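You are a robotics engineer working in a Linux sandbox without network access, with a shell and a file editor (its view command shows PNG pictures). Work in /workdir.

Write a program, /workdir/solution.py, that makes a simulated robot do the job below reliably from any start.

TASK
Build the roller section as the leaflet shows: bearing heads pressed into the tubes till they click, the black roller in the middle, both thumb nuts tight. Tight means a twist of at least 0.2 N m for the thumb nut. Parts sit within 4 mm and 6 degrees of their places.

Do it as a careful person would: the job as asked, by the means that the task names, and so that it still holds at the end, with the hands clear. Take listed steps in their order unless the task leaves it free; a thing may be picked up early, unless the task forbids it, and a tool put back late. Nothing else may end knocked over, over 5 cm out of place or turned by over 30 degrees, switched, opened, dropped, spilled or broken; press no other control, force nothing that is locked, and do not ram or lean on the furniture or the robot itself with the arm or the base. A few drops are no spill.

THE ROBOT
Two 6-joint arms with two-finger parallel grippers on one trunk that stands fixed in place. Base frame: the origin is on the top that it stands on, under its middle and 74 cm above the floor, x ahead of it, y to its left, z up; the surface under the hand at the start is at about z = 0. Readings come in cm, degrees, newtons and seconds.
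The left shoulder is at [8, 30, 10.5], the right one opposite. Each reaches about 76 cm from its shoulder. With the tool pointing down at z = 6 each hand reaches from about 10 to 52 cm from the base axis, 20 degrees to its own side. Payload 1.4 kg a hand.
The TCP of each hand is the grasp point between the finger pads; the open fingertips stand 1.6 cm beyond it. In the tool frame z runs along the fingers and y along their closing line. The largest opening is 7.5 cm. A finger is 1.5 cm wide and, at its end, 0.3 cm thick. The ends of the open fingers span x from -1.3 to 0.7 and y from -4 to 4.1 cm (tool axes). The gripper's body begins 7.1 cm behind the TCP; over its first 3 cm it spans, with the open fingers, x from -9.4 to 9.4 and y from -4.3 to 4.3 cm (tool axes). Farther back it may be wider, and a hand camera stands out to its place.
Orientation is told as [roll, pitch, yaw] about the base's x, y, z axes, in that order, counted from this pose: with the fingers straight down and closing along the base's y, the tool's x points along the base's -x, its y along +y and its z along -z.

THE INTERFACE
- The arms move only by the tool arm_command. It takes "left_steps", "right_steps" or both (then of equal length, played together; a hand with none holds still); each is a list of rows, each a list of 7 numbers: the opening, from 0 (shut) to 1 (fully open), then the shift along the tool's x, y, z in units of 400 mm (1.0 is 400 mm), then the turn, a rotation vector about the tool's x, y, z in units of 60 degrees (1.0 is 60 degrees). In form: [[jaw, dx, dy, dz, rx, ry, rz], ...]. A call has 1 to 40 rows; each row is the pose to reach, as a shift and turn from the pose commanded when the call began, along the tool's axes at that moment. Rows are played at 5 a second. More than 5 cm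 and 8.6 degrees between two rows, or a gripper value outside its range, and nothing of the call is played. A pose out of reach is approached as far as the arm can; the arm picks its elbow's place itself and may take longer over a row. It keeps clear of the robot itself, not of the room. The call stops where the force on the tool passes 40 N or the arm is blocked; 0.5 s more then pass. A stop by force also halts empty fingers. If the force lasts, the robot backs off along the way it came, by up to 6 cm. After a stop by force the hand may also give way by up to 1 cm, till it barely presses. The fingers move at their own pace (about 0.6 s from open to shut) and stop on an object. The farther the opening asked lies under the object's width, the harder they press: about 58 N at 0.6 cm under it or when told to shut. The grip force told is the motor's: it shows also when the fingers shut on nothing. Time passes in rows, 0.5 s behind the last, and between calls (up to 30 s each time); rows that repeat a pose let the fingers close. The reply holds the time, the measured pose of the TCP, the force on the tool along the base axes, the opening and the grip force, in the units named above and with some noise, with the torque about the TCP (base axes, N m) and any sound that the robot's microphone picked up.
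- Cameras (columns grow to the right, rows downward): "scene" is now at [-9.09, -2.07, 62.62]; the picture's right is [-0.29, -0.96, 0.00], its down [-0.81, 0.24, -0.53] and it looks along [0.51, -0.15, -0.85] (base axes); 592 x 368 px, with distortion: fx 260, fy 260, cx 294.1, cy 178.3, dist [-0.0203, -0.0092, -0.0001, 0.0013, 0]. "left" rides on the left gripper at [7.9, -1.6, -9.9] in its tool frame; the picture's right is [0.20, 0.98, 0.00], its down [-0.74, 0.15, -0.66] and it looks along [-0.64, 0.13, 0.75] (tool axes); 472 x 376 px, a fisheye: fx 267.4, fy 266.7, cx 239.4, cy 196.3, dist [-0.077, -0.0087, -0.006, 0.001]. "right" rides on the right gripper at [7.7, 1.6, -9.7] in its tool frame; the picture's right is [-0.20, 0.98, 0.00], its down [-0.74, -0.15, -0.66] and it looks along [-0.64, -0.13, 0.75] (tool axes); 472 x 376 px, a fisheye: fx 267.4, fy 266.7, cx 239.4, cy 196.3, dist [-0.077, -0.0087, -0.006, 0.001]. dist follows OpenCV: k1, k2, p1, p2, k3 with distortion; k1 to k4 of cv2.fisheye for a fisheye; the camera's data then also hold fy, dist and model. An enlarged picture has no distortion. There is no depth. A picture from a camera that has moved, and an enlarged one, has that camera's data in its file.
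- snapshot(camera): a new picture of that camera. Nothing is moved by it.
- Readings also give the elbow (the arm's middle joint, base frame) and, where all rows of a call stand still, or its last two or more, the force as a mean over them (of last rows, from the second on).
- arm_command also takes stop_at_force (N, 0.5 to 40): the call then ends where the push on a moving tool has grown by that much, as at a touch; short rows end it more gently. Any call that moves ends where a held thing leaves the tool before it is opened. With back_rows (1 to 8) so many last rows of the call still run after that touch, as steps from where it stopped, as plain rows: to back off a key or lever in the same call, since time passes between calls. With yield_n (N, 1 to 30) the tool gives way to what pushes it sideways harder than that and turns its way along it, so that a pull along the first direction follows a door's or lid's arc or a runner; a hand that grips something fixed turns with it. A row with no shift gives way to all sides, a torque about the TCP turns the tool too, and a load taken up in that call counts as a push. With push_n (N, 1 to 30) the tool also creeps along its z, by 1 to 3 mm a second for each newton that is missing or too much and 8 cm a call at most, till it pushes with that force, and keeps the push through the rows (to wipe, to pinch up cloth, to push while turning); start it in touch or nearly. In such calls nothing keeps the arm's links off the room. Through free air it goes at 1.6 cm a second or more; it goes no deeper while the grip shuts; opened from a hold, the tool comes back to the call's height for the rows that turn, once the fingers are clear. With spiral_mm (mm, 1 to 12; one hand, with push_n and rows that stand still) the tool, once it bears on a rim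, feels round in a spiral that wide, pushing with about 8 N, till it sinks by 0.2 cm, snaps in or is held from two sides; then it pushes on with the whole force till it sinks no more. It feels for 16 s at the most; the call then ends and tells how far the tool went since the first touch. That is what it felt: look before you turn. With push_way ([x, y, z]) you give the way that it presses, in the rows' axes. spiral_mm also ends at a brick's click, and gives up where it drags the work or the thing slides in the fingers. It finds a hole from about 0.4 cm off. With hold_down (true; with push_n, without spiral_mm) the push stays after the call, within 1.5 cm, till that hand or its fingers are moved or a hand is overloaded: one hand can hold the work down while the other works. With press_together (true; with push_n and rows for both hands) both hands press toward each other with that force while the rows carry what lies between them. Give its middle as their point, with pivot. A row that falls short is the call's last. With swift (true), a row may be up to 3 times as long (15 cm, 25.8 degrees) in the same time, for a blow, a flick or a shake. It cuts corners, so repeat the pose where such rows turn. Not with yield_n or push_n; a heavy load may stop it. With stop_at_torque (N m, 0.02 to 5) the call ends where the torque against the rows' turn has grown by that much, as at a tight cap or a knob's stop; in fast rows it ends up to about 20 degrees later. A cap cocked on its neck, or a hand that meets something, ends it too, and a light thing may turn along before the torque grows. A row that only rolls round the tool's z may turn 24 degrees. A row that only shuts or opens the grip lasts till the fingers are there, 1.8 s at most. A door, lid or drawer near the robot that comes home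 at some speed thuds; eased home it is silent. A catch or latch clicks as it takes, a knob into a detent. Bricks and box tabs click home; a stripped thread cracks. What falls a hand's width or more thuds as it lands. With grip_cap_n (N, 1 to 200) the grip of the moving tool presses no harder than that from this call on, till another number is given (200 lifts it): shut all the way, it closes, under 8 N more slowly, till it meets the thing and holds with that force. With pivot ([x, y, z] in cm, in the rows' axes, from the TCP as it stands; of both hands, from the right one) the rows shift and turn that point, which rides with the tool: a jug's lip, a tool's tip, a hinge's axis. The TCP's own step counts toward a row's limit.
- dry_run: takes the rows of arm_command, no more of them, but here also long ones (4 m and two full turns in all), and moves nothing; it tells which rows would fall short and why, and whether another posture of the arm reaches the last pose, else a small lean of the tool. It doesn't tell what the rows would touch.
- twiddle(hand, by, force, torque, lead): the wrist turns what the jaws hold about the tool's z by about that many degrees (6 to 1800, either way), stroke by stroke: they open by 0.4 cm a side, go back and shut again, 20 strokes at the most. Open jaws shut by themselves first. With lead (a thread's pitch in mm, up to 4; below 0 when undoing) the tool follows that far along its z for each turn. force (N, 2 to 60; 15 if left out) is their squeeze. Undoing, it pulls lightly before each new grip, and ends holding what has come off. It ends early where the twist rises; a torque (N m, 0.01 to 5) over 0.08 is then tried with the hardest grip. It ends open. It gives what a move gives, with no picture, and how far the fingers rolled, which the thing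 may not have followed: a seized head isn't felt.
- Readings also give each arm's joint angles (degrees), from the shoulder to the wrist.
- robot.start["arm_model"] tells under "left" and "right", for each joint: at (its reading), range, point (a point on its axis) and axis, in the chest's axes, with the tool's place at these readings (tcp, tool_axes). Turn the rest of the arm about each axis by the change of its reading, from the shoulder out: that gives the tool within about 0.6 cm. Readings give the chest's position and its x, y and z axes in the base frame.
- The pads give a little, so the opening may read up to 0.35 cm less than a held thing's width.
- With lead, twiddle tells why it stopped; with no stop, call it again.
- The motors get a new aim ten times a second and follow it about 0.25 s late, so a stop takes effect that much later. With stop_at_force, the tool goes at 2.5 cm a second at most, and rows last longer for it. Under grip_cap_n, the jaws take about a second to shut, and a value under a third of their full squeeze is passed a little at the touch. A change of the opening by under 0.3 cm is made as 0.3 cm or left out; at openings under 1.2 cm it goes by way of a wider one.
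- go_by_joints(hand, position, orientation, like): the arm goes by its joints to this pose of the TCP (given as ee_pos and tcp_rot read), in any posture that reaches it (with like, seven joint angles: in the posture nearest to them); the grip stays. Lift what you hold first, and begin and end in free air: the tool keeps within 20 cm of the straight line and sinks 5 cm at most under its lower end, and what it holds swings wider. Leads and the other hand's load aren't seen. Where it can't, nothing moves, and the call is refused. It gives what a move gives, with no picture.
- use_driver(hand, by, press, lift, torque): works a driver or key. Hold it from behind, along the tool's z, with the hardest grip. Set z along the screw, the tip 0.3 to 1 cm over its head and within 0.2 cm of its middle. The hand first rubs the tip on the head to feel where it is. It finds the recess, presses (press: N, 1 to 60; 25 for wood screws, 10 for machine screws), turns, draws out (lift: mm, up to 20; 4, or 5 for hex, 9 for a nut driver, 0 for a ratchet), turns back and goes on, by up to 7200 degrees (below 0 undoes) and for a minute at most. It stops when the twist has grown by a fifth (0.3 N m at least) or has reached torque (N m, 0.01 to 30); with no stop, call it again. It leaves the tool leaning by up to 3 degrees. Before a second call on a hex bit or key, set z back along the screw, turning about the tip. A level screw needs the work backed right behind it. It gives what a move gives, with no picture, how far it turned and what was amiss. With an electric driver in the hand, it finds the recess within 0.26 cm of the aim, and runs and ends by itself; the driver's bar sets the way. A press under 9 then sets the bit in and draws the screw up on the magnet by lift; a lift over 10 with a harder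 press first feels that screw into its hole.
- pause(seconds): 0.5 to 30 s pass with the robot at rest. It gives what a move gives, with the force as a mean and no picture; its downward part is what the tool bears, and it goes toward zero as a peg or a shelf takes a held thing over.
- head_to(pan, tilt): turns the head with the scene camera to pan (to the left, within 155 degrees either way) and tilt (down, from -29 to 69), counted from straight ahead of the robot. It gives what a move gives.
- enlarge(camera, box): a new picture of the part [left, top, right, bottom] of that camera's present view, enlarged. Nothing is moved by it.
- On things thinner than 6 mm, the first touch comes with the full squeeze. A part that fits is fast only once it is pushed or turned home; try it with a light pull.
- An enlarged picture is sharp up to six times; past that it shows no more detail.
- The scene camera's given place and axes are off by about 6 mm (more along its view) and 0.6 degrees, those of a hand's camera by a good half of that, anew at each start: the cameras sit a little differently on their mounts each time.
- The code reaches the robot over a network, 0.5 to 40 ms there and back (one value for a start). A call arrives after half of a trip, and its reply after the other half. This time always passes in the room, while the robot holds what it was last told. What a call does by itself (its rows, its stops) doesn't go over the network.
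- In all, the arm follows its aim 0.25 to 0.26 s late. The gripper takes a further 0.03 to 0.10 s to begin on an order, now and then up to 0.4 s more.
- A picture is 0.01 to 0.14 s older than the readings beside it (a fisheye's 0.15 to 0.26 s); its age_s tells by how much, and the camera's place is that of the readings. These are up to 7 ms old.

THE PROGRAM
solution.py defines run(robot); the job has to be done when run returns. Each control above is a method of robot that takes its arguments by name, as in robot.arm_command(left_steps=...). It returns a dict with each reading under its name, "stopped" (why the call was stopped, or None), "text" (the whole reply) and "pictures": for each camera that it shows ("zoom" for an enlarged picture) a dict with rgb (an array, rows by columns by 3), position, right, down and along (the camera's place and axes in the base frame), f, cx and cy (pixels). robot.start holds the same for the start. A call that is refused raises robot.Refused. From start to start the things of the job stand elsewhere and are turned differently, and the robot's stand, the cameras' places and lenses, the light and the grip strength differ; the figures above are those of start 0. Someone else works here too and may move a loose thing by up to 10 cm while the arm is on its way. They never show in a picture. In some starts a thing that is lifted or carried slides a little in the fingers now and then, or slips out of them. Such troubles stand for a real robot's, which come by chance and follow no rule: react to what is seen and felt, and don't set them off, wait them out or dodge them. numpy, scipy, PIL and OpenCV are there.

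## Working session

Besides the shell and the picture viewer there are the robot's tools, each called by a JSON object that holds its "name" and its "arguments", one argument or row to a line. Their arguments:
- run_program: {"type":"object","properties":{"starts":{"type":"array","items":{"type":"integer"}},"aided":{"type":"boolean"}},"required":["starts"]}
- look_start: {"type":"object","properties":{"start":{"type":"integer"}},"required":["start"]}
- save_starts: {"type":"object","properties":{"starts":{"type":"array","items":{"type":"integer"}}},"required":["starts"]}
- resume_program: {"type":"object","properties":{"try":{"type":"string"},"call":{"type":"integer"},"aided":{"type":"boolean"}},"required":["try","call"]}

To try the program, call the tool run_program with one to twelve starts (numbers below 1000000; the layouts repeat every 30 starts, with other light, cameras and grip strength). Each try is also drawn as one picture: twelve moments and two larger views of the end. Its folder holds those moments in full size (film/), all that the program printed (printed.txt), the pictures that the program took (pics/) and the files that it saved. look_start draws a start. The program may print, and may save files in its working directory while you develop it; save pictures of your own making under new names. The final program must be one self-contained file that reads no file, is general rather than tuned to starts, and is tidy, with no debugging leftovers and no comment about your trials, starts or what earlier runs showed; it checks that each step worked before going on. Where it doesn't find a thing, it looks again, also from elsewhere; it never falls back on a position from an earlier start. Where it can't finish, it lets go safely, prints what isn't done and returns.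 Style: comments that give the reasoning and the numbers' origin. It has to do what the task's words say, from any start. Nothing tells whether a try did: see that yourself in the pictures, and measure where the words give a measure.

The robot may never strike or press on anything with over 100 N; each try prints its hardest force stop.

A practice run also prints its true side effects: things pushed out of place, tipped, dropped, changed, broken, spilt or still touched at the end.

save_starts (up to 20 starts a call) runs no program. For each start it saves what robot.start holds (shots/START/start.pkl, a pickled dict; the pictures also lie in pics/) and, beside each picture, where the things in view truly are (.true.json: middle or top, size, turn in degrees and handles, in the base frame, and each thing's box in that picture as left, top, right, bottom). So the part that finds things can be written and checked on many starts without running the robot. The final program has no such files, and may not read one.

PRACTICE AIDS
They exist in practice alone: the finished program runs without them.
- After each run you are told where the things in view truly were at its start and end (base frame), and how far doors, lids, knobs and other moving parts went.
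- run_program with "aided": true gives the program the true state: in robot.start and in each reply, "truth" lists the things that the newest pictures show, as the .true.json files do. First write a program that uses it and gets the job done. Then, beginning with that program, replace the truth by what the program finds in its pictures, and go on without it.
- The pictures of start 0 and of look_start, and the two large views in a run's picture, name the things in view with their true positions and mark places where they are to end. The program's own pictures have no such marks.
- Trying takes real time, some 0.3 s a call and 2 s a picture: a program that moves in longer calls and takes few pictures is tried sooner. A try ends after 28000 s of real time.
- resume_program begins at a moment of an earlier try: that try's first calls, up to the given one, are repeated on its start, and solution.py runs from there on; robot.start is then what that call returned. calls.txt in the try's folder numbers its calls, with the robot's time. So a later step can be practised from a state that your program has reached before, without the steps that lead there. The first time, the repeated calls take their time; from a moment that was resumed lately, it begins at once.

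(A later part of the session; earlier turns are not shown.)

```bash
cd /workdir && cat src/p9_job.py; cat dev/x0.py dev/dbg.py
```

```text
# ---------------------------------------------------------------- the job

ROLLER_HEIGHT = NOTCH_FLOOR + AXLE_RADIUS
GUIDE_TOP = WALL_TOP + 2 * GUIDE_HALF[0]
NUT_DROP = .6       # a nut slips this far over its stud's tip before the thread takes
# The leaflet's steps: each part with its seat in the frame. The roller farthest from the robot comes first.
STEPS = ([(name, shapes[2], pose((x * NOTCH_PITCH, 0, ROLLER_HEIGHT), 90 * DEG * X)) for name, shapes, x in (
             ('the first steel roller', STEEL, 1), ('the black roller', BLACK, 0), ('the second steel roller', STEEL, -1))]
         + [(f'the {name} guide', GUIDE, pose(side * STUD * Y + (GUIDE_TOP - GUIDE_HALF[0]) * Z, 90 * DEG * Y))
            for name, side in (('first', 1), ('second', -1))]
         + [(f'the {name} thumb nut', NUT, pose(side * STUD + GUIDE_TOP * Z)) for name, side in (('first', 1), ('second', -1))])
PRESSING_HAND = Shape([rod(2.6, (0, 6)), rod(4, (6, 12)), rod(7, (12, 30))], pitch=9)    # room kept over a tube
STUD_ROOM = Shape([rod(.9, (WALL_TOP, STUD_TOP + .3), at=side * STUD[:2]) for side in (1, -1)], pitch=9)
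# Between the walls a roller's flanges have 0.55 cm of play to each side, but its hubs, of radius 1.2, only 0.1.
FLANGES_CLEAR, HUBS_CLEAR = (WALL_TOP + radius + .3 - ROLLER_HEIGHT for radius in (TUBE_RADIUS + .1, 1.2))
# So one hub is dipped in well short of its wall and brought up against it; then the other one fits.
# Each stage is a shift along the axle, a height over the seat, and a tilt.
TILT_IN = np.array([(.45, HUBS_CLEAR, 0), (.45, 1.5, 4.5 * DEG), (-.5, 1.5, 4.5 * DEG), (-.5, .9, 0)])
FINGERTIPS = Grasps([spin(Y, (180 - lean) * DEG) @ pose(-1.6 * Z) for lean in range(-30, 31, 10)], [0] * 7, [0] * 7)
# Where a part does not go in at once, places round the first aim are tried, as far apart as a bevel catches.
AROUND = pose(np.vstack([np.zeros((2, 3)), .2 * circle(4), .35 * circle(6)]))
# A nut has to meet the tip within about 0.12 cm (x is along the line of sight); its second touch is beside the hole.
NUT_SEARCH = np.vstack([0 * X, .45 * Y, np.outer((0, .14, -.14, .28, -.28), X), .18 * circle(4), .3 * circle(6)])
TIGHT = .4          # N m; twice what is asked, since friction blurs the twist that is felt by about 0.1
STROKE_STEP, STROKE_OPENING = 4 * DEG, 4.6


def heads_in(tube):
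    return (STEEL if tube.shape in STEEL else BLACK).index(tube.shape)


def off_upright(weight):
    return lambda arm, q, tools: weight * angle(tools[:, :3, 2], -Z)


class Job(Hands):

    def __init__(self, robot):
        super().__init__(robot)
        self.done = 0

    # Putting a part into its seat, which is a pose in the frame of another thing, the base.

    def see_seat(self, arm, base, seat, points):
        """Where a hand's camera has a seat. One picture shows it and the held part, so the arm's errors drop out."""
        around = carry(base.T @ seat, points[:, None] + 2.6 * circle(8)).reshape(-1, 3)
        fixed = base is self.frame
        view = self.close_up(arm, np.vstack([arm.held.skin(), around]) if arm.held else around, 6 if fixed else .8)
        if arm.held:
            self.check_grip(arm, view)
        # The frame's place is known well; a wide search could take a held guide's edges for those of a wall.
        sight = self.sight(view, base, spread(.1, .2), .62) if fixed else self.sight(view, base, spread(.4, 1))
        if not (sight.clear or fixed and sight.edges > .35):    # the frame's pale inner edges hardly show in flat light
            raise Setback(f'the {base.name} is not where it should be')
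        return (sight.T if fixed else nearest_turn(sight.T, base.T)) @ seat

    def line_up(self, arm, base, seat, points, height):
        """Bring some points of the held part to a height over their places; returns the seat's pose."""
        for _ in range(3):
            T = self.see_seat(arm, base, seat, points)
            T = T if arm.held.shape is GUIDE else nearest_turn(T, arm.held.T)
            tool = shifted(T, height * Z) @ inverse(arm.grip)
            far = norm(gap(tool, arm.tool())[:3]) > .6
            if far:
                arm.slide(shifted(tool, .2 * Z), .1)
            arm.settle(tool, carry(arm.grip, points))
            if not far:
                break
        return T

    def descents(self, arm, base, seats, points, above, below):
        """Lower the held part toward one seat after the other, and tell each time how high its points stay."""
        for seat in seats:
            T = self.line_up(arm, base, seat, points, above)
            yield self.press_on(arm, shifted(T, below * Z), T, points)
            arm.slide(shifted(T, (above + .4) * Z) @ inverse(arm.grip), .1)

    def press_on(self, arm, way, seat, points):
        """Lower the held part slowly through poses, and see how high some points of it stay over their seat."""
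        arm.slide(way @ inverse(arm.grip), .06)
        if way[..., 2, 3].min() < seat[2, 3]:       # the joints' friction alone could hold it up by 0.4 cm
            arm.push(-4 * Z)
        self.check_grip(arm)
        note('  descent', arm.held.name, (carry(arm.held.T, points) - carry(seat, points)).ravel(), self.reply[arm.hand + '_contact_force'])
        return (carry(arm.held.T, points) - carry(seat, points))[:, 2]

    def insert(self, arm, seats, points, above, below):
        """Lower the held part till it is down; on an edge it would stay more than 1 cm higher."""
        if not any(heights.max() < max(below, 0) + .6 for heights in self.descents(arm, self.frame, seats, points, above, below)):
            raise Setback(f'the {arm.held.name} does not go into its place')

    # Bearing heads.

    def head_goal(self, mouth, in_the_way):
        def wrist_load(arm, q, tools):      # the wrist is soft: a push should pass close by its joints
            return norm(arm.true.torques(q, Z, 30 * Z)[:, 3:])

        return Goal(mouth @ KINDS[HEAD].turns, [self.right], PLUG + .9, wrist_load, in_the_way)

    def plan_press(self, tube):
        """Where the left hand is to stand a tube, open end up, so that the right one can press a head into it."""
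        upright = pose((TUBE_END + AXLE_TOP) * Z) @ FLIPS[1:] if heads_in(tube) else pose(TUBE_END * Z) @ FLIPS
        plans = []
        for spot in self.spots(4, (40, 32), 6):
            mouth = pose(spot + upright[0, :3, 3] + TUBE_END * Z)
            stand = Goal(shifted(upright, spot)[:, None] @ tube.kind.turns, [self.left], 2,
                         in_the_way=[Thing(PRESSING_HAND, mouth)])
            costs, poses = self.rate(self.left, tube, stand)
            best = costs.argmin()
            if np.isfinite(costs[best]):
                q = self.left.true.backward(poses[best] @ tube.kind.grasps.poses[best])
                press = self.head_goal(mouth, [Thing(tube.shape, poses[best]), *self.left.limbs(q, 2 * TUBE_RADIUS + 1)])
                plans.append((costs[best] + self.rate(self.right, tube, press, KINDS[HEAD].grasps)[0].min(), stand, press))
        if not any(np.isfinite(plan[0]) for plan in plans):
            raise Setback('there is no room to press')
        note('plans', np.array([plan[0] for plan in plans]))
        return min(plans, key=lambda plan: plan[0] + self.setbacks * RANDOM.random())[1:]

    def press_head(self, tube):
        left, right = self.arms
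        self.in_stock(HEAD)
        stand, press = self.plan_press(tube)
        self.fetch(tube, stand, pick=False)
        head = self.handiest(HEAD, press)
        self.fetch(head, press)
        self.fetch(tube, stand)
        self.fetch(head, press)         # it was put aside if the tube needed both hands
        self.lower(left, stand)
        left.busy = True
        left.push(-3 * Z, left.grip[:3, 3])
        end = FLIPS[int(tube.T[2, 2] < 0)] @ pose(TUBE_END * Z)
        self.hover(right, self.head_goal(tube.T @ end, self.body(left)))
        # The plug's tapered end goes in freely; its last 0.4 cm need the push.
        if not any(height < .7 and self.click_home(right)
                   for height, in self.descents(right, tube, end @ AROUND[:6], -PLUG * Z[None], PLUG + .3, .2)):
            raise Setback('the bearing head does not click home')
        self.things.remove(head)
        tube.T = tube.T @ end @ pose(-TUBE_END * Z)
        tube.shape = (STEEL if tube.shape in STEEL else BLACK)[heads_in(tube) + 1]
        left.grip = inverse(left.tool()) @ tube.T
        self.let_go(right, tube)
        left.busy = False
        right.park()
        left.draw_off(2 * Z, .15)
        self.check_grip(left)
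        checkpoint(self, 'pressed')

    def click_home(self, arm):
        """Push harder by steps till the click is heard, at about 22 N; the robot stops by itself at 40 N."""
        clicks = self.heard.count('snap')
        for force in (10, 18, 24, 29, 33, 37):
            stop = arm.push(-force * Z, arm.grip[:3, 3])
            note('  push', force, arm.held.T[:3, 3], self.reply[arm.hand + '_contact_force'], self.heard.count('snap') - clicks)
            if self.heard.count('snap') > clicks or stop:
                break
        return self.heard.count('snap') > clicks

    # Each of the next three leaves a part in its seat, still held, and returns the arm.

    def lay_roller(self, shape, seat):
        roller = max(self.in_stock(*(STEEL if shape in STEEL else BLACK)[::-1]),
                     key=lambda tube: (heads_in(tube), bool(self.holder(tube)), -tube.T[0, 3]))
        while heads_in(roller) < 2:
            self.press_head(roller)
        goal = Goal((self.frame.T @ seat @ FLIPS)[:, None] @ roller.kind.turns, self.arms, FLANGES_CLEAR, off_upright(2),
                    [Thing(STUD_ROOM, self.frame.T)])
        arm = self.fetch(roller, goal)
        seat, ends = inverse(self.frame.T) @ self.hover(arm, goal), np.outer((-WALL_IN, WALL_IN), Z)
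        self.line_up(arm, self.frame, seat, ends, FLANGES_CLEAR)
        for side, aim in zip((1, -1) * 3, AROUND @ seat):
            T = self.line_up(arm, self.frame, aim, ends, HUBS_CLEAR)
            axle = side * T[:3, 2]
            way = nudged(T, TILT_IN @ np.array([np.r_[axle, 0 * Z], np.r_[Z, 0 * Z], np.r_[0 * Z, np.cross(axle, Z)]]))
            # A hub on a wall stays 2.1 cm up. That is not pressed on: wedged aslant, the roller would lever a head out.
            if self.press_on(arm, way, T, ends).max() < 1.45 and self.press_on(arm, shifted(T, -.3 * Z), T, ends).max() < .6:
                return arm
            arm.slide(shifted(T, (HUBS_CLEAR + .4) * Z) @ inverse(arm.grip), .1)
        raise Setback(f'the {roller.name} does not go into its place')

    def clear_wall(self, outward):
        """Push the rollers off a wall with shut fingertips; a hub that touches it would lie 0.1 cm under the guide."""
        for _, _, seat in STEPS[:3]:
            # The flange is touched midway between its rim and the hub's.
            flange = shifted(self.frame.T @ pose(seat[:3, 3] + 1.8 * Z), (TUBE_END + FLANGE) * outward)
            goal = Goal(shifted(flange, 1.6 * outward) @ KINDS[NUT].turns, self.arms, LIFT, off_upright(3))
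            arm, costs, poses = min(((arm, *self.rate(arm, None, goal, FINGERTIPS)) for arm in self.arms),
                                    key=lambda plan: plan[1].min())
            if np.isinf(costs.min()):
                raise Setback('no hand can reach the end of a roller')
            tool = (poses @ FINGERTIPS.poses)[costs.argmin()]
            note('prod', arm.hand, costs.min(), tool[:3, 3], tool[:3, 2], tool[:3, 1] @ outward)
            arm.opening = 0
            self.move(arm, shifted(tool, LIFT * Z))
            arm.slide(tool, .2)
            arm.settle(tool, within=.2, tries=3, upright=1)
            arm.slide(shifted(tool, -1.5 * outward), .1)
            arm.push(-4 * outward, 1.6 * Z)       # a roller slides at about 3 N, the loaded frame at about 12
            note('  prodded', gap(arm.tool(), tool)[:3], gap(arm.tool(), tool)[:3] @ outward, self.reply[arm.hand + '_contact_force'])
            arm.slide(shifted(tool, np.outer((0, LIFT), Z)), .2)

    def lay_guide(self, shape, seat):
        stud, outward = STUD * np.sign(seat[1, 3] * STUD[1]), np.sign(seat[1, 3]) * self.frame.T[:3, 1]
        if not any(arm.held for arm in self.arms):      # else it was done before the guide was taken up
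            self.clear_wall(outward)

        def off_stud(arm, q, tools):        # held at the stud's hole, that hole is steered best
            return .3 * norm(tools[:, :2, 3] - carry(self.frame.T, stud[None])[0, :2])

        goal = Goal((self.frame.T @ seat @ FLIPS)[:, None] @ KINDS[shape].turns, self.arms, LIFT + .4, off_stud)
        arm = self.fetch(self.handiest(shape, goal), goal)
        seat = inverse(self.frame.T) @ self.hover(arm, goal)
        hole, pin = carry(inverse(seat), np.array([stud, stud * (-1, 1, 1)]) + WALL_TOP * Z)
        self.insert(arm, AROUND @ seat, np.array([hole, hole, hole, pin]), STUD_TOP - WALL_TOP + .3, PIN_TOP - WALL_TOP + .5)
        # On its stud it can only swing; a degree is 0.13 cm at the pin.
        swings = pose(stud) @ spin(Z, np.array([0, 0, 1.5, -1.5, 3, -3]) * DEG) @ pose(-stud)
        self.insert(arm, swings @ seat, np.array([hole, pin]), PIN_TOP - WALL_TOP + .3, -.3)
        arm.push(4 * (outward - Z))     # the play of its holes takes it farther from the hubs
        return arm

    def lay_nut(self, shape, seat):
        """A picture tells where the stud is across the line of sight; along it, the nut feels for its small drop."""
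        tip = self.frame.T @ shifted(seat, (STUD_TOP - GUIDE_TOP) * Z)
        goal = Goal(tip @ KINDS[shape].turns, self.arms, 1.6, off_upright(6))
        arm = self.fetch(self.handiest(shape, goal), goal)
        self.hover(arm, goal)
        nut = arm.held
        view = self.close_up(arm, np.vstack([nut.skin(), carry(tip, STUD_END.skin)]), .8)
        self.check_grip(arm, view)
        facing = spin(Z, np.arctan2(*(tip - view.T)[1::-1, 3]))
        sight = fit(view, STUD_END, tip, spread((.01, .15, .01), .1, facing), [nut])
        note('stud', sight.edges, sight.count, (sight.T - tip)[:3, 3] @ facing[:3, :3], unit((tip - view.T)[:3, 3]))
        tip = sight.T if sight.edges > .4 else tip
        top = STUD_TOP - .25        # the arm's height is true to about that; a touch on the tip tells it better
        for offset in carry(facing, NUT_SEARCH):
            T = nearest_turn(shifted(tip, offset), nut.T)
            arm.slide(shifted(T, .55 * Z) @ inverse(arm.grip), .1)
            arm.settle(shifted(T, .35 * Z) @ inverse(arm.grip), arm.grip[None, :3, 3], within=.05)
            before = (nut.T - tip)[:3, 3] @ facing[:3, :3]
            self.press_on(arm, shifted(T, -(NUT_DROP + .3) * Z), T, nut.shape.ends)
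            note('  touch', nut.T[2, 3], 'before', before, 'after', (nut.T - tip)[:3, 3] @ facing[:3, :3], true_error(nut))
            # Had it slid off beside the stud, it would be 1 cm off.
            if .6 * NUT_DROP < top - nut.T[2, 3] < 2 * NUT_DROP and norm((nut.T - tip)[:2, 3]) < .55:
                return arm
            top = max(top, nut.T[2, 3])
            arm.draw_off((STUD_TOP + .7 - nut.T[2, 3]) * Z, .1)
        raise Setback('the thumb nut does not go over its stud')

    # Tightening.

    def plan_strokes(self, nut, T, arms):
        """The arm and the tool poses of the longest clockwise stroke about a nut's seat.

        The fingers stand beside the wrist's axis, so all joints take part. Far out, the hand has to lean.
        """
        plans = []
        for arm in arms:
            for lean in range(-30, 31, 5):
                # The fingertips stay 0.9 cm over the guide and reach the knurl all along the nut's way.
                hold = pose(1.25 * Z, (180 - lean) * DEG * Y) @ pose(-1.25 * Z)
                tools = T @ spin(-Z, np.arange(0, 4 * np.pi, STROKE_STEP)) @ hold
                q = arm.true.backward(tools)
                good = np.minimum(arm.true.slack(q), arm.true.slack(arm.true.backward(backed(tools, 3)))) > 4 * DEG
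                good[1:] &= np.abs(np.diff(q, axis=0)).max(1) < 2 * STROKE_STEP
                good[good] = arm.room(q[good], self.surroundings(nut), STROKE_OPENING) > .3
                run = max(np.split(np.arange(len(good)), np.flatnonzero(~good)), key=len)[1:]
                merit = len(run) * STROKE_STEP - 3 * abs(lean) * DEG - .2 * arm.dislike(q[run]).max(initial=0)
                plans.append((merit if len(run) > 8 else -np.inf, arm, tools[run]))
        merit, arm, tools = max(plans, key=lambda plan: plan[0])
        if np.isinf(merit):
            raise Setback('no hand can turn the thumb nut')
        note('strokes', arm.hand, len(tools) * STROKE_STEP / DEG, angle(tools[0, :3, 2], -Z) / DEG, T[:3, 3])
        return arm, tools

    def stroke(self, arm, path, drags):
        """Turn the held nut along a path till it is tight; `drags` gathers the twists felt while it runs free.

        The twist is the wrist's spring times its lag. On the guide it grows by only 0.013 N m a degree, so
        steps of 32 degrees, and of 8 once it grows, do not overshoot much.
        """
        at, twist = 0, TIGHT / 2
        while at < len(path) - 1 and twist < TIGHT:
            to = at + (2 if twist > TIGHT / 4 else 8)
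            arm.follow(path[at:to + 1], force=-1.5 * Z)     # a light push lets the thread take
            felt = STIFFNESS[5] * (arm.aim[5] - arm.motors[5])
            at, twist = to, felt - np.median(drags)
            note('   twist', at, felt, twist, (arm.tool()[:3, 3] - arm.true.forward(path[min(at, len(path) - 1)])[:3, 3]))
            if twist < TIGHT / 4:
                drags.append(felt)
        return min(at, len(path) - 1), twist >= TIGHT

    def tighten(self, nut, seat):
        """Screw a nut down, stroke by stroke, till two grips in a row find it tight."""
        arm, tools = self.plan_strokes(nut, self.frame.T @ seat, self.arms)
        self.free(arm)
        arm.opening = STROKE_OPENING
        self.move(arm, backed(tools[len(tools) // 2], 3))
        T = self.see_seat(arm, self.frame, seat, np.zeros((1, 3)))
        tools = self.plan_strokes(nut, T, [arm])[1]
        self.move(arm, backed(tools[0], 3))
        arm.slide(backed(tools[0], .3), .15)
        # The way back is a little higher, since a fast hand sags.
        path, way_back = arm.true.backward(tools), arm.true.backward(backed(tools, .3))
        drags, turned, tight = [STIFFNESS[5] * FRICTION[5] + .05] * 3, 0, 0
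        while tight < 2:
            if turned > 2 * np.pi * 13:     # it needs 7 turns at most, at a pitch of 0.1 cm
                raise Setback('the thumb nut does not get tight')
            arm.settle(tools[0], within=.15, tries=2, upright=1)
            arm.jaws(0)
            if abs(arm.width() + PAD_GIVE - 2 * NUT_RADIUS) > .4:
                raise Setback('the fingers missed the thumb nut')
            at, stopped = self.stroke(arm, path, drags)
            turned, tight = turned + at * STROKE_STEP, tight + 1 if stopped else 0
            note('  stroke', turned / DEG, tight, np.median(drags), true_error(nut, self.frame.T @ seat), true_error(self.frame))
            arm.relax()
            arm.jaws(STROKE_OPENING)
            arm.follow(np.vstack([arm.q(), way_back[at::-1]]), 1.6)
        arm.draw_off(-STAND_OFF * arm.tool()[:3, 2])
        nut.T = T
        if self.locate(self.close_up(arm, nut.skin(), 3), nut, spread(.3, 2)) and nut.T[2, 3] > T[2, 3] + .45:
            raise Setback('the thumb nut has jammed above the guide')

    # The whole.

    def seated(self, shape, seat):
        """The part that sits in a seat, if any; one that rests on an edge is 1.4 cm too high or more."""
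        ends = carry(self.frame.T @ seat, shape.ends)
        return next((part for part in self.all_of(shape) if not self.holder(part)
                     and cdist(ends, carry(part.T, shape.ends)).min(1).max() < 1.2), None)

    def next_step(self):
        _, shape, seat = STEPS[self.done]
        part = self.seated(shape, seat)
        if not part:
            arm = {GUIDE: self.lay_guide, NUT: self.lay_nut}.get(shape, self.lay_roller)(shape, seat)
            part = arm.held
            self.let_go(arm, part)
            if not (self.locate(self.close_up(arm, part.skin(), 2), part, spread(.3, 2)) and self.seated(shape, seat)):
                raise Setback(f'the {part.name} has not stayed in its place')
        if shape is NUT:
            checkpoint(self, 'nut on')
            self.tighten(part, seat)
        self.done += 1
        self.things.remove(part)
        self.frame.shape = Assembly([(FRAME, pose())] + [step[1:] for step in STEPS[:self.done]])
        checkpoint(self, f'done {self.done}')

    def build(self):
        """Each step, and each new try at one, begins with a fresh look at everything."""
        while self.done < len(STEPS) and self.setbacks < 10 and 'pop' not in self.heard:
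            try:
                if self.setbacks:
                    self.withdraw()
                self.take_stock()
                for arm in self.arms:
                    if not arm.calibrated:
                        self.calibrate(arm)
                        checkpoint(self, 'calibrated')
                self.next_step()
                self.setbacks = 0
            except Setback as setback:
                print(f'{STEPS[self.done][0]}: {setback}')
                note('SETBACK', setback)
                self.setbacks += 1

    def wind_up(self):
        """Put down what is held, and take the hands away."""
        for attempt in range(4):
            try:
                if attempt or self.setbacks:
                    self.withdraw()
                for arm in self.arms:
                    if arm.held and attempt > 1:        # no good place is in reach: set it down where it is
                        arm.draw_off(-(arm.held.skin()[:, 2].min() - BOARD_TOP / 2) * Z)
                        self.let_go(arm, arm.held)
                    self.free(arm)
                return self.survey()
            except Setback as setback:
                print(f'clearing up: {setback}')
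        return None


def run(robot):
    job = Job(robot)
    job.build()
    view = job.wind_up()
    left = ['a bearing head that has popped out again'] * ('pop' in job.heard) + [step[0] for step in STEPS[job.done:]]
    if left:
        print('Not done:', ', '.join(left))
    elif view is None or np.isinf(job.drift(view, job.frame)):
        print('All steps were done, but the last look does not confirm the result.')
    else:
        print('The roller section is built.')
# ---- development only
import pickle as _pk, time as _tm, traceback as _tb
np.set_printoptions(precision=2,suppress=True,linewidth=220)
_out=open('out.txt','w'); _S={'t':0,'n':0,'truth':None,'p':0}; _LOG=[]; _VIEWS=[]; _FITS=[]
def note(*a):
    _out.write(f"[{_S['n']}|{_S['t']:.0f}] "+' '.join(f'{x:.2f}' if isinstance(x,(float,np.floating)) else str(x) for x in a)+'\n'); _out.flush()
class _Proxy:
    def __init__(s,robot): s._r=robot; s.start=robot.start; s.Refused=robot.Refused; _LOG.append(('start',{},_strip(robot.start))); _S['truth']=robot.start.get('truth')
    def __getattr__(s,name):
        def f(**k):
            _S['n']+=1
            try: r=getattr(s._r,name)(**k)
            except s.Refused as e:
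                note('REFUSED',name,str(e)[:300]); _LOG.append((name,k,{'refused':str(e)})); raise
            _S['t']=r.get('time_s',_S['t']); _S['truth']=r.get('truth',_S['truth']); _LOG.append((name,k,_strip(r)))
            ex=[l for l in r['text'].split('\n') if l and not l.startswith(('left_','right_','time_s','chest','head pan')) and 'joints allow a turn' not in l]
            _S['p']+=len(r.get('pictures') or {})
            if name not in('snapshot','enlarge') and ex and not (len(ex)==1 and len(ex[0])<0): note('  >',name,' / '.join(ex)[:400])
            return r
        return f
def _strip(r): return {k:({c:{a:(b.shape if a=='rgb' else b) for a,b in p.items()} for c,p in v.items()} if k=='pictures' else v) for k,v in r.items()}
_vi=View.__init__
def _vinit(s,picture,T,balls=np.zeros((0,4))):
    _vi(s,picture,T,balls); s.id=len(_VIEWS); p=dict(picture)
    if 'position' not in p: cv2.imwrite(f'survey{s.id}.png',p['rgb'][...,::-1]); p['rgb']=f'survey{s.id}.png'
    else: p['rgb']=_S['p']
    _VIEWS.append((p,T,balls.astype(np.float32)))
View.__init__=_vinit
for _k,_l in (('STEEL',STEEL),('BLACK',BLACK)):
    for _i,_s in enumerate(_l): _s.key=f'{_k}[{_i}]'
for _k in ('FRAME','HEAD','GUIDE','NUT','BOARD','BLOCK','STUD_END','LEAFLET','LEAFLET_FOOT'): globals()[_k].key=_k
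def true_of(thing,T=None):
    m=carry(thing.T if T is None else T,thing.shape.middle[None])[0]; n={'steel tube':'steel','black tube':'rubber'}.get(thing.kind.name,thing.kind.name) if thing.kind else 'roller frame'
    c=[t for t in _S['truth'] or [] if n in t['name'] and 'centre' in t]
    return (min(c,key=lambda t:norm(np.array(t['centre'])-m)),m) if c else (None,m)
def true_error(thing,T=None):
    t,m=true_of(thing,T)
    return '' if t is None else f"err{(m-t['centre']).round(2)} t{t['tilt']}"
class _P(_pk.Pickler):
    def persistent_id(s,o):
        if isinstance(o,Shape) and hasattr(o,'key'): return o.key
        if isinstance(o,_Proxy): return 'robot'
def checkpoint(job,label=''):
    r=job.reply; job.reply={k:v for k,v in r.items() if k!='pictures'}; note('CHECKPOINT',label)
    with open(f"ck{_S['n']}.pkl",'wb') as f: _P(f).dump(job)
    job.reply=r
def restore(robot,blob):
    import io,base64,zlib
    class U(_pk.Unpickler):
        def persistent_load(s,k): return robot if k=='robot' else eval(k)
        def find_class(s,m,n): return globals()[n] if isinstance(globals().get(n),type) and not m.startswith(('numpy','scipy')) else super().find_class(m,n)
    return U(io.BytesIO(zlib.decompress(base64.b64decode(blob)))).load()
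import sys as _sys,types as _ty
_m=_sys.modules['_sol']=_ty.ModuleType('_sol')
for _k,_v in list(globals().items()):
    if isinstance(_v,type) and _v.__module__==globals().get('__name__','builtins'): _v.__module__='_sol'; setattr(_m,_k,_v)
def _name(shape):
    if isinstance(shape,Assembly): return f'ASM({len(shape.parts)-1})'
    return getattr(shape,'key',None) or next((k for k,v in globals().items() if v is shape),None)
_fit=fit
def fit(view,shape,guess,cov,others=(),search=True):
    s=_fit(view,shape,guess,cov,others,search)
    if isinstance(_VIEWS[view.id][0]['rgb'],int): _FITS.append(dict(view=view.id,n=_S['n'],shape=_name(shape),guess=guess,cov=cov,others=[(_name(o.shape),o.T) for o in others],T=s.T,edges=s.edges,colour=s.colour,count=s.count,search=search))
    return s
_EXTRA={'follow':[]}
_follow=Arm.follow
def _f(s,path,pace=1.,force=0*Z):
    w0=s.way.copy(); _follow(s,path,pace,force); q=s.q()
    _EXTRA['follow'].append(dict(n=_S['n'],hand=s.hand,q0=path[0],goal=path[-1],q=q,way=s.way.copy(),way0=w0,burden=s.burden(q),load=s.load(q),lag=s.aim-s.motors,trim=s.trim.copy(),pace=pace,force=force,sure=s.aim_sure,
        held=s.held.name if s.held else '',miss=gap(s.true.forward(q),s.true.forward(path[-1])),last=path[-1]-refined(path)[-4:][0],by=_sys._getframe(1).f_code.co_name))
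Arm.follow=_f
RESUME=globals().get('RESUME')
_run=run
def run(robot):
    t=_tm.time()
    try: _run(_Proxy(robot))
    except BaseException: note(_tb.format_exc()); print(_tb.format_exc()[-600:])
    finally:
        note('real',_tm.time()-t,'cpu',_tm.process_time()); _pk.dump(dict(log=_LOG,views=_VIEWS,fits=_FITS,extra=_EXTRA),open('dbg.pkl','wb'))
```

```bash
cd /workdir && cat src/p4_kin.py src/p5_find.py; cat tmp/n8.py; cat tmp/fake.py
```

```text
# ---------------------------------------------------------------- an arm's geometry

JOINTS = [0, 1, 3, 4, 5, 6]     # the third of the seven readings is no joint
STRETCHED = np.array([0, 0, 90, 0, 90, 0]) * DEG    # readings with the upper arm upright and all else level
AXES = np.array([Z, Y, Y, Y, Z, X])
LEVEL_TOOL = spin(Y, 90 * DEG)
OPEN = 7.5


def finger_balls():
    """Balls (x, y, z, radius) that fill one finger, y counted from its pad; a wedge that widens toward -x."""
    balls = []
    for z in (1.44, .9, .3, -.3, -1., -1.7, -2.6, -3.6, -4.7, -5.8, -6.8):
        radius = np.interp(z, (-6.8, -1.6, 1.4), (1.35, .33, .16))
        back = np.interp(z, (-6.8, -3.8, -1.6, 0, 1.4), (-9.4, -4.6, -2.3, -1.2, -.65))
        count = int(np.ceil((.7 - back) / max(2 * radius, .55)))
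        balls += [(x, radius, z, radius) for x in np.linspace(back + radius, .7 - radius, count)]
    return np.array(balls)


FINGER = finger_balls()
PALM = np.array([(x, y, -8.4, 1.4) for x in np.linspace(-8.2, -.4, 4) for y in np.linspace(-3.1, 3.1, 4)]
                + [(-4.4, 0, -12, 3.3), (-4.4, 0, -15.5, 3.6), (-8, 0, -11.5, 2.)])


class Chain:
    """Closed-form kinematics of an arm: a waist, three parallel hinges, a side swing and a roll."""

    def __init__(self, start, hand):
        model = start['arm_model'][hand]
        points = np.vstack([np.array(model['point'])[JOINTS], model['tcp']]) + start['chest position']
        axes = unit(np.array(model['axis'])[JOINTS])
        for i, change in enumerate(STRETCHED - np.array(model['at'])[JOINTS] * DEG):
            turn = spin(axes[i], change)
            points[i + 1:] = carry(turn, points[i + 1:] - points[i]) + points[i]
            axes[i + 1:] = carry(turn, axes[i + 1:])
        # The arms mirror each other, so some joints count the other way.
        self.signs = np.sign(np.sum(axes * AXES, 1))
        self.limits = np.sort((np.array(model['range'])[JOINTS] * DEG - STRETCHED[:, None]) * self.signs[:, None])
        self.foot = pose(points[0] * (X + Y))
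        wrist = np.array([points[4, 0], points[0, 1], points[3, 2]])
        self.links = np.diff([self.foot[:3, 3], *points[1:4], wrist, points[6]], axis=0) * (X + Z)
        tool = self.tool_reading(start, hand)
        self.mount = inverse(tool) @ camera_pose(start['pictures'][hand])
        eye = self.mount[:3, 3]
        self.stalk = np.array([(*(eye - 1.2 * self.mount[:3, 2]), 1.7)]
                              + [(*p, .9) for p in between(eye - 2 * Z, (-2, 0, -13), 2.)])

    @staticmethod
    def tool_reading(reply, hand):
        T = pose(reply[hand + '_ee_pos'])
        T[:3, :3] = Rotation.from_euler('xyz', reply[hand + '_tcp_rot'], degrees=True).as_matrix() * (-1, 1, -1)
        return T

    def frames(self, q):
        """The frames behind the six joints, and the tool's."""
        T, out = self.foot, []
        for i, (link, axis) in enumerate(zip([0 * Z, *self.links[:4], 0 * Z], AXES)):
            T = T @ pose(link, np.multiply.outer(q[..., i], axis))
            out.append(T)
        return out + [T @ pose(self.links[4]) @ LEVEL_TOOL]

    def forward(self, q):
        return self.frames(q)[-1]

    def backward(self, T):
        """Joint angles for tool poses, elbow up; NaN out of reach. Limits are not looked at."""
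        T = inverse(self.foot) @ T
        R = T[..., :3, :3] @ LEVEL_TOOL[:3, :3].T
        wrist = T[..., :3, 3] - R @ self.links[4]
        waist = np.arctan2(wrist[..., 1], wrist[..., 0])
        M = spin(Z, -waist)[..., :3, :3] @ R
        pitch = np.arctan2(-M[..., 2, 0], M[..., 0, 0])
        # In the arm's plane, as complex numbers x - iz, a turn about y is a multiplication.
        shoulder, upper, fore, last = self.links[:4] @ (1, 0, -1j)
        goal = norm(wrist[..., :2]) - 1j * wrist[..., 2] - last * np.exp(1j * pitch) - shoulder
        cosine = (abs(goal) ** 2 - abs(upper) ** 2 - abs(fore) ** 2) / (2 * abs(upper * fore))
        elbow = np.where(abs(cosine) < .995, np.arccos(np.clip(cosine, -1, 1)), np.nan) - np.angle(fore / upper)
        lean = np.angle(goal * np.conj(upper + fore * np.exp(1j * elbow)))
        return np.stack([waist, lean, elbow, pitch - lean - elbow, np.arcsin(np.clip(M[..., 1, 0], -1, 1)),
                         np.arctan2(-M[..., 1, 2], M[..., 1, 1])], -1)

    def slack(self, q):
        """The angle left to the nearest joint limit; negative beyond one."""
        return np.nan_to_num(np.minimum(q - self.limits[:, 0], self.limits[:, 1] - q).min(-1), nan=-9)

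    def torques(self, q, point, force, twist=0 * Z):
        """Joint torques (N m) that make the hand exert a twist (N m), and a force at a point of the tool frame."""
        frames = self.frames(q)
        at = carry(frames[6], np.array([point], float))[..., 0, :]
        return np.stack([np.sum(T[..., :3, :3] @ axis * (np.cross((at - T[..., :3, 3]) / 100, force) + twist), -1)
                         for T, axis in zip(frames, AXES)], -1)

    def hand_balls(self, width):
        finger = FINGER + (0, width / 2, 0, 0)
        return np.vstack([finger, finger * (1, -1, 1, 1), PALM, self.stalk])

    def balls(self, q, width):
        """Balls (x, y, z, radius) that fill the fingers, the palm and the links, in that order."""
        frames = self.frames(q)
        parts = [(frames[6], self.hand_balls(width)),
                 (frames[3], np.array([(0, 0, 0, 4.3), (4, 0, 1, 4), (7.4, 0, 4, 3.8), (7.4, 0, 7, 3.8)])),
                 (frames[2], np.array([(0, 0, 0, 5)] + [(x, 0, 5.5, 4.2) for x in range(3, 23, 4)])),
                 (frames[1], np.array([(0, 0, z, 4.8) for z in range(20, -4, -4)]))]
        return np.concatenate([np.concatenate([carry(T, b[:, :3]), np.broadcast_to(b[:, 3:], q.shape[:-1] + (len(b), 1))], -1)
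                               for T, b in parts], -2)


# ---------------------------------------------------------------- finding things in the survey

class Thing:
    def __init__(self, shape, T):
        self.shape, self.T = shape, T
        self.cradles = []       # of a board: where tubes can lie on it, in its own frame

    @property
    def kind(self):
        return KINDS.get(self.shape)

    @property
    def name(self):
        return self.kind.name if self.kind else 'frame'

    def distance(self, points):
        return self.shape.distance(carry(inverse(self.T), points))

    def bounds(self):
        middle, half = self.middle(), np.abs(self.T[:3, :3]) @ (self.shape.high - self.shape.low) / 2
        return middle - half, middle + half

    def skin(self):
        return carry(self.T, self.shape.skin)

    def sunk(self, other):
        """Whether it lies deeper in another thing than an error of sight explains."""
        return other.distance(self.skin()).min() < -.7

    def middle(self):
        return carry(self.T, self.shape.middle[None])[0]


GRID_STEP = .25
GRID = np.stack(np.meshgrid(np.arange(-10, 70, GRID_STEP), np.arange(-85, 70, GRID_STEP), indexing='ij'), -1)
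TOP_AREA = np.array([(2, -68), (57, 52)])      # the part of the top that is searched


def attitudes(tilts, step, turn=360, rolls=(0,)):
    """Orientations in which a thing may lie: its z axis tilted and turned about the vertical, in degrees."""
    return [spin(Z, yaw * DEG) @ spin(Y, tilt * DEG) @ spin(Z, roll * DEG) for tilt in tilts for roll in rolls
            for yaw in (np.arange(0, turn, step) if tilt % 180 else [0])]


def resting(shape, attitude, place, floor):
    """The pose with the shape's middle over a place and its lowest point on a floor."""
    points = carry(attitude, np.vstack([shape.points, shape.skin]))
    middle = carry(attitude, shape.middle[None])[0]
    return shifted(attitude, np.r_[place[:2] - middle[:2], floor - points[:, 2].min()])


def match_map(view, shape, ways, floor, known):
    """For each orientation and each place of the grid, how well the shape's edges and colours match there.

    The picture is first laid onto the level plane through the shape's middle. In that plane the shape looks
    the same all over a block of 14 cm, so one template serves a whole block.
    """
    eye, level = view.T[:3, 3], floor + Thing(shape, resting(shape, ways[0], 0 * Z, 0)).middle()[2]
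    pixels = view.project(pose(level * Z), np.dstack([GRID, 0 * GRID[..., 0]]))
    blur = view.lens.focal[0] / (1.25 * eye[2]) * (.13 + .008 * shape.size)
    maps = np.float32(1 / (1 + (view.sample(view.to_edge, pixels, slice(None)) / blur) ** 2))
    colour = view.sample(view.colours[next(filter(None, shape.tints))], pixels) & view.lens.covers(pixels)
    spots = np.argwhere(colour)
    colour[tuple(spots.T)] = view.shows(pose(level * Z), np.c_[GRID[colour], np.zeros(len(spots))], known, near=True)
    stands_out = np.float32(colour) - cv2.blur(np.float32(colour), (int(2 * shape.size / GRID_STEP),) * 2)
    side = int(14 / GRID_STEP)
    windows = np.lib.stride_tricks.sliding_window_view(np.concatenate([maps, stands_out[None]]), (side, side), (1, 2))
    scores = np.zeros((len(ways),) + colour.shape, np.float16)
    first, last = ((TOP_AREA - GRID[0, 0]) / GRID_STEP).astype(int)
    for i in range(first[0], last[0], side):
        for j in range(first[1], last[1], side):
            if colour[i - 4:i + side + 4, j - 4:j + side + 4].sum() < 30:
                continue
            place = GRID[i + side // 2, j + side // 2]
            for k, way in enumerate(ways):
                T = resting(shape, way, place, floor)
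                points, normals = view.edges(shape, T, hidden=True)
                patch = view.patches(shape, T, hidden=True)[0]
                # The edges across the main direction count as much as those along it, or any straight rim would match.
                main, bins = np.abs(normals @ np.linalg.eigh(normals.T @ normals)[1][:, 1]) > .7, view.bins(normals)
                for points, layers in ((points[main], bins[main]), (points[~main], bins[~main]), (patch, [view.BINS] * len(patch))):
                    pick = np.linspace(0, len(points) - 1, min(len(points), 32)).astype(int)
                    rays = carry(T, points[pick]) - eye
                    cells = ((eye + rays * (level - eye[2]) / rays[:, 2:])[:, :2] - place) / GRID_STEP + (i, j)
                    cells = np.clip(np.rint(cells).astype(int), 0, np.array(windows.shape[1:3]) - 1)
                    found = windows[np.array(layers, int)[pick], cells[:, 0], cells[:, 1]]
                    scores[k, i:i + side, j:j + side] += .5 * found.sum(0) / max(len(pick), 1)
    return scores


def find(view, shape, ways, count, known, cov, floor=BOARD_TOP / 2):
    """Up to `count` things of a shape in the view, best first, leaving out what is known already."""
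    scores = match_map(view, shape, ways, floor, known)
    best = np.float32(scores.max(0))
    peaks = np.argwhere((best >= cv2.dilate(best, np.ones((7, 7)))) & (best > .5))
    things = []
    for rank, (i, j) in enumerate(peaks[np.argsort(-best[tuple(peaks.T)])][:2 * count + 5]):
        near, tried, top = scores[:, i - 2:i + 3, j - 2:j + 3].max((1, 2)), [], 0
        for k in np.argsort(-near):
            # The map tells little of how a small thing lies, so at the best places many ways are tried.
            enough = len(tried) >= (30 if rank < count and top < SURE + .15 else 4)
            if not enough and near[k] > near.max() - .25 and all(norm(gap(ways[k], way)) > 10 * DEG for way in tried):
                tried.append(ways[k])
                sight = fit(view, shape, resting(shape, ways[k], GRID[i, j], floor), cov, known)
                thing = Thing(shape, sight.T)
                shown = sight.count / len(view.edges(shape, sight.T, hidden=True)[0])
                thing.score, thing.cov = (sight.score - .5 * (sight.edges - sight.weakest)) * shown ** .2, sight.cov
                if not any(thing.sunk(other) for other in known if BOARD not in (shape, other.shape)):
                    things.append(thing)
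                    top = max(top, thing.score)
    found = []
    for thing in sorted(things, key=lambda thing: -thing.score):
        # What fills the same part of the picture as a better match is the same thing.
        if view.shows(np.eye(4), 2 * thing.skin() - view.T[:3, 3], found).mean() > .5:
            found.append(thing)
    return found[:count]


def laid_flat(T, eye):
    """A pose moved along the line of sight onto the top, and made level."""
    return pose(eye + (T[:3, 3] - eye) * eye[2] / (eye[2] - T[2, 3]), np.arctan2(T[1, 0], T[0, 0]) * Z)


def level(view, flats, things):
    """Correct the camera's pose, given to 0.6 cm and 0.6 degrees, so that the flat things stand on the top."""
    def residuals(step):
        out = [step / np.repeat([.6, .6 * DEG], 3)]
        for thing in flats:
            T = nudged(view.T, step) @ inverse(view.T) @ thing.T
            root = np.linalg.cholesky((thing.cov + spread(.05, .2))[2:5, 2:5])
            out.append(np.linalg.solve(root, [T[2, 3], -T[1, 2], T[0, 2]]))
        return np.concatenate(out)

    camera = nudged(view.T, least_squares(residuals, np.zeros(6), loss='soft_l1').x)
    for thing in things:
        thing.T = camera @ inverse(view.T) @ thing.T
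    for thing in flats:
        thing.T = laid_flat(thing.T, camera[:3, 3])
    view.T = camera


def set_down(thing, eye, supports):
    """A picture tells a distance poorly: move the thing along the line of sight, up to 2.5 cm, till it rests."""
    ray = unit(thing.middle() - eye)
    points = carry(thing.T, np.vstack([thing.shape.points, thing.shape.skin]))
    shifts = np.arange(-2.5, 2.5, .05)
    moved = points + np.multiply.outer(shifts, ray)[:, None]
    free = np.min([moved[..., 2]] + [support.distance(moved) for support in supports], (0, 2)) > 0
    touches = shifts[:-1][free[:-1] & ~free[1:]]
    if len(touches):
        thing.T = shifted(thing.T, min(touches, key=abs) * ray)


exec(open('/workdir/tmp/w.py').read())
import os
for d in sorted(glob.glob('runs/028_*')+glob.glob('runs/030_*')+glob.glob('runs/03[2-9]_*')):
    if not os.path.exists(d+'/dbg.pkl'): continue
    R=Run(d[5:]); txt=open(d+'/out.txt').read()
    for i,(n,a,r) in enumerate(R.log):
        if 'left the tool' in str(r.get('stopped')):
            h='left' if 'left_steps' in a else 'right'; T=Chain.tool_reading(r,h); j=i-1
            while h+'_ee_pos' not in R.log[j][2]: j-=1
            what=[m for m in re.findall(r"\[(\d+)\|\d+\] (?:pick|hover|hand over) "+h+r" (\w+ \w+)",txt) if int(m[0])<=i][-1][1]
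            k=i+1
            while k<len(R.log)-1 and R.log[k][1].get('camera')!='scene': k+=1
            key={'black tube':'rubber','steel tube':'steel'}.get(what,what)
            now={tuple(t['centre']) for q in range(k,min(k+8,len(R.log))) for t in R.log[q][2].get('truth') or [] if key in t['name']}
            was={tuple(t['centre']) for q in range(0,i) for t in R.log[q][2].get('truth') or [] if key in t['name'] and (q>i-120)}
            new=[c for c in now if all(norm(np.subtract(c,w))>.5 for w in was)]
            print(d[5:],i,h,what,'from',R.log[j][2][h+'_ee_pos'],'at',T[:3,3],'z',T[:3,2],r['stopped'][11:17],'of',len(a[h+'_steps']),'->',new,r.get('heard'))
exec(open('/workdir/tmp/w.py').read())
import traceback
VERB=len(sys.argv)==2; LOG=[]
_note=note
def note(*a):
    if a[0] in("pick","hover","hand over","plans","strokes","prod"): LOG.append(a)
    if VERB and 'settle' not in str(a[0]) and 'sight' not in str(a[0]): _note(f'[{F.t:.0f}]',*a)
def true_error(*a): return ''
def checkpoint(*a): pass
class Fake:
    Refused=KeyError
    def __init__(s,start):
        s.start=start; s.r=dict(start,stopped=None,text=''); s.t=0; s.n=0
    def put(s,a,q):
        T=a.read.forward(q); s.r=dict(s.r); s.r[a.hand+'_ee_pos']=T[:3,3]; s.r[a.hand+'_tcp_rot']=Rotation.from_matrix(T[:3,:3]*(-1,1,-1)).as_euler('xyz',degrees=True); s.r['heard']=''
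    def arm_command(s,left_steps=None,right_steps=None,**k):
        a=c.left if left_steps else c.right; rows=np.array(left_steps or right_steps); s.t+=.5+.2*len(rows); s.n+=1
        T=a.read.forward(a.aim)@pose(rows[-1,1:4]*40,rows[-1,4:]*60*DEG); q=a.read.backward(T); q=q-a.load(q)/STIFFNESS
        if not s.pushing: s.put(a,q)
        w=rows[-1,0]*OPEN; s.r[a.hand+'_grip_width']=w if w>0 else s.w.get(a.hand,0)-.15 if a.held or sys._getframe(3).f_code.co_name=='jaws' else 0
        if s.pushing: s.r=dict(s.r,heard='snap')
        return s.r
    pushing=False; w={}
    def go_by_joints(s,**k): return s.r
    def pause(s,seconds): s.t+=1; return s.r
FRICTION*=0; LOAD_FRICTION*=0; SAG*=0; PLAY[:]=1e-7
_take=Hands.take
def take(s,arm,thing,grasp,width): F.w[arm.hand]=width; _take(s,arm,thing,grasp,width)
Hands.take=take
_push=Arm.push
def push(s,*a,**k):
    F.pushing=True; r=_push(s,*a,**k); F.pushing=False; return r
Arm.push=push
Cell.sight=lambda s,view,thing,cov,enough=0: Sight(thing.T,cov,1,1,99)
def lay_nut(s,shape,seat):
    tip = s.frame.T @ shifted(seat, (STUD_TOP - GUIDE_TOP) * Z)
    goal = Goal(tip @ KINDS[shape].turns, s.arms, 1.6, off_upright(6))
    arm = s.fetch(s.handiest(shape, goal), goal); T=s.hover(arm, goal); LOG.append(('pick',arm.hand,'deg',0,angle(arm.tool()[:3,2],-Z)/DEG))
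    s.press_on(arm,shifted(T,-.6*Z),T,shape.ends); return arm
Job.lay_nut=lay_nut
def stroke(s,arm,path,drags):
    arm.follow(path[:3]); s.held=None; return 2,True
Job.stroke=stroke
_ps=Job.plan_strokes
def ps(s,nut,T,arms):
    for a in arms: F.w[a.hand]=2.62
    return _ps(s,nut,T,arms)
Job.plan_strokes=ps
def look(s,arm,box=None): F.t+=1; return 1
Cell.look=look
def build(s):
    global c,F
    F=Fake(pickle.load(open(f'/workdir/shots/{s}/start.pkl','rb'))); c=Job(F); th=[]
    for a in c.arms: a.true.foot=nudged(a.read.foot,np.array([.5,0,0,0,-1*DEG,0]))
    for t in truth(s):
        if 'size' not in t: continue
        sh,T=tpose(t)
        if sh is None or any(x.shape is sh and norm(x.T[:3,3]-T[:3,3])<1 for x in th): continue
        if t['tilt']>5 and sh in(HEAD,NUT,GUIDE):
            m=np.array(t['centre']); ax=Z if sh is not GUIDE or t['tilt']<45 else None
            axis=spin(Z,RANDOM.uniform(0,6.3))[:3,0] if sh is not GUIDE else T[:3,2] if t['tilt']>45 else T[:3,1]
            T=pose(m)@spin(axis,t['tilt']*DEG)@pose(-m)@T
        th.append(Thing(sh,T))
    c.frame=[t for t in th if t.shape is FRAME][0]
    if c.frame.T[:3,0]@(1,-.3,0)<0: c.frame.T=c.frame.T@spin(Z,np.pi)
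    B=[t for t in th if t.shape is BLACK[0]][0].T[:3,3]*(1,1,0); o=B-(29.9,14,0)
    th=[t for t in th if t.shape is not BOARD]+[Thing(BOARD,pose(o+(37.3,19.8,0))),Thing(BOARD,pose(o+(37.5,-35.5,0))),Thing(BLOCK,pose(o+(43,28,1.2))),Thing(LEAFLET,pose(o+(54.8,-8,0),LEAFLET_LEAN*DEG*Y))]
    c.things=th; c.missing=[]; c.leaflet=th.pop(); [c.note_cradle(t) for t in th if t.shape in(STEEL[0],BLACK[0])]
    inv=pickle.load(open('/workdir/tmp/inv0.pkl','rb')); c.clutter=[Cloud(b+np.r_[o,0]) for b in inv['clutter']]
    g=np.array([(x,y,0,9.) for x in range(8,50,2) for y in range(-40,40,2)]); c.bare=g
    for a in c.arms: F.put(a,np.array([105*a.side,15,-5,62,0,0])*DEG); a.aim=np.array([105*a.side,15,-5,62,0,0])*DEG
    c.call('pause',seconds=1); return c
def brief():
    o=[]
    for a in LOG:
        if a[0]=='prod': o.append(f'P{a[1][0].upper()}{a[2]:.1f}'); continue
        if a[0]=='strokes': o.append(f'@{a[1][0].upper()}{a[2]:.0f}/{a[3]:.0f}'); continue
        o.append('|' if a[0]=='plans' else f"{dict(pick='^',hover='v').get(a[0],'>>')}{a[1][0].upper()}{a[2].split()[-1][0]}{a[4] if a[0]=='pick' else a[3]:.0f}")
    LOG.clear(); return ' '.join(o)
for s in map(int,sys.argv[1:]):
    c=build(s); t=time.time()
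    try:
        while c.done<7:
            c.next_step(); LOG.append(('plans',))
            for a in c.arms: a.park()
        e='ok'
    except Setback as x: e='SETBACK '+str(x)
    except Exception: e=traceback.format_exc()[-900:]
    print(s,e,f'sim {F.t:.0f} cpu {time.time()-t:.0f} mem {__import__("resource").getrusage(0).ru_maxrss>>10}',brief(),flush=True)
```

```bash
cd /workdir && for s in 32 35 37 38 39 42 43 45 47 49; do echo "== $s"; grep -h "SETBACK\|REFUSED\|pop" runs/032_start$s/out.txt | cut -c1-200; done
```

```text
== 32
== 35
[729|1280] SETBACK the right arm stopped: stopped in row 12 (right hand): the held thing left the tool; the commanded pose is now the measured one
== 37
[936|1613] SETBACK the left arm stopped: stopped in row 9 (left hand): the held thing left the tool; the commanded pose is now the measured one
[984|1720] SETBACK the fingers missed the thumb nut
[992|1737] SETBACK the left arm stopped: stopped in row 17 (left hand): the held thing left the tool; the commanded pose is now the measured one
== 38
[145|269] SETBACK the left arm stopped: stopped in row 5 (left hand): the held thing left the tool; the commanded pose is now the measured one
== 39
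== 42
[95|172] SETBACK no hand can get at the steel tube
[188|347] SETBACK the left arm stopped: fell short
[311|558] SETBACK the left arm stopped: stopped in row 5 (left hand): the held thing left the tool; the commanded pose is now the measured one
[337|607] SETBACK the left arm stopped: stopped in row 36 (left hand): the held thing left the tool; the commanded pose is now the measured one
[409|734] SETBACK the right arm stopped: stopped in row 11 (right hand): the held thing left the tool; the commanded pose is now the measured one
[773|1364] SETBACK the right arm stopped: stopped in row 8 (right hand): the held thing left the tool; the commanded pose is now the measured one
[854|1486] SETBACK no side guide is in sight
[934|1607] SETBACK no side guide is in sight
[1014|1729] SETBACK no side guide is in sight
[1095|1854] SETBACK no side guide is in sight
[1173|1978] SETBACK no side guide is in sight
[1252|2098] SETBACK no side guide is in sight
[1329|2208] SETBACK no side guide is in sight
[1408|2324] SETBACK no side guide is in sight
[1486|2439] SETBACK no side guide is in sight
== 43
[101|181] SETBACK the left arm stopped: stopped in row 29 (left hand): the held thing left the tool; the commanded pose is now the measured one
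[122|217] SETBACK the steel tube is not where it was seen
[206|374] SETBACK the left arm stopped: stopped in row 7 (left hand): the held thing left the tool; the commanded pose is now the measured one
[525|940] SETBACK the steel tube is not where it was seen
[591|1046] SETBACK the steel tube is not where it was seen
== 45
[266|469] SETBACK the right arm stopped: stopped in row 11 (right hand): the held thing left the tool; the commanded pose is now the measured one
[367|643] SETBACK the right arm stopped: stopped in row 6 (right hand): the held thing left the tool; the commanded pose is now the measured one
== 47
[1007|1732] SETBACK the fingers missed the thumb nut
== 49
[305|534] REFUSED arm_command row 1 steps farther than a row can; nothing moved
[305|534] SETBACK arm_command was refused: row 1 steps farther than a row can; nothing moved
[310|542] REFUSED go_by_joints it found no way there; nothing moved
[526|915] SETBACK the steel tube is not where it should be
[531|924] REFUSED go_by_joints it found no way there; nothing moved
[617|1071] SETBACK the left arm stopped: stopped in row 11 (left hand): the held thing left the tool; the commanded pose is now the measured one
```

```bash
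cd /workdir && show(){ awk -F'[][|]' -v a=$2 -v b=$3 '$2>=a && $2<=b' runs/$1/out.txt | grep -v "settle" | cut -c1-230; }; echo 49a; show 032_start49 290 318; echo; echo 49b; show 032_start49 500 540
```

```text
49a
[292|519]   sight bearing head 0.91 0.98 122 [-0.02  0.    0.01] 0.06 err[0.34 0.07 0.03] t2
[292|519]   sight black tube 0.54 0.84 67 [ 0.41  0.58 -0.32] 1.02 err[ 0.6   0.36 -0.48] t2
[301|530]   sight bearing head 0.93 0.98 122 [-0.01  0.01 -0.  ] 0.15 err[ 0.34  0.02 -0.01] t2
[301|530]   descent bearing head [-0.07  0.05  1.8 ] [-0.9, -3.5, 11.4]
[304|534]   sight bearing head 0.91 0.98 122 [-0.02  0.01 -0.01] 0.16 err[0.32 0.02 0.  ] t2
[304|534]   sight black tube 0.61 0.79 83 [1.42 1.42 0.1 ] 10.62 err[ 1.6   1.2  -0.06] t2
[305|534] REFUSED arm_command row 1 steps farther than a row can; nothing moved
[305|534] SETBACK arm_command was refused: row 1 steps farther than a row can; nothing moved
[310|542] REFUSED go_by_joints it found no way there; nothing moved

49b
[502|874]   sight steel tube 0.93 0.74 86 [-0.2   0.24 -0.09] 0.90 err[ 0.52  0.11 -0.05] t90
[505|879]   took steel tube 4.90 5.00 [-0.01 -0.   -0.1 ]
[508|884]   sight steel tube 0.92 0.73 61 [ 0.04 -0.09  0.01] 0.43 err[ 0.38  0.02 -0.08] t90
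[508|884] hover left steel tube 1.76 [22.  -7.   6.5] [0. 0. 1.] [ 0.26 -0.95 -0.17]
[512|895]   sight steel tube 0.79 0.61 58 [-0.16  0.3  -0.39] 4.43 err[ 0.16 -0.19 -0.1 ] t3
[516|903] hover right bearing head 3.15 [21.98 -7.11 12.85] [-0.01  0.01  1.  ] [ 0.25  0.23 -0.94]
[519|908]   sight bearing head 0.94 0.89 122 [-0.03  0.01  0.01] 0.12 err[0.35 0.04 0.06] t1
[519|908]   sight steel tube 0.55 0.74 55 [ 0.4   0.23 -0.06] 0.89 err[ 0.54  0.15 -0.21] t1
[526|915]   sight bearing head 0.94 0.87 122 [-0.02  0.02  0.01] 0.09 err[0.4  0.04 0.08] t1
[526|915]   sight steel tube 0.57 0.63 61 [0.4  0.23 0.06] 0.52 err[ 0.54  0.15 -0.1 ] t1
[526|915] SETBACK the steel tube is not where it should be
[531|924] REFUSED go_by_joints it found no way there; nothing moved
```

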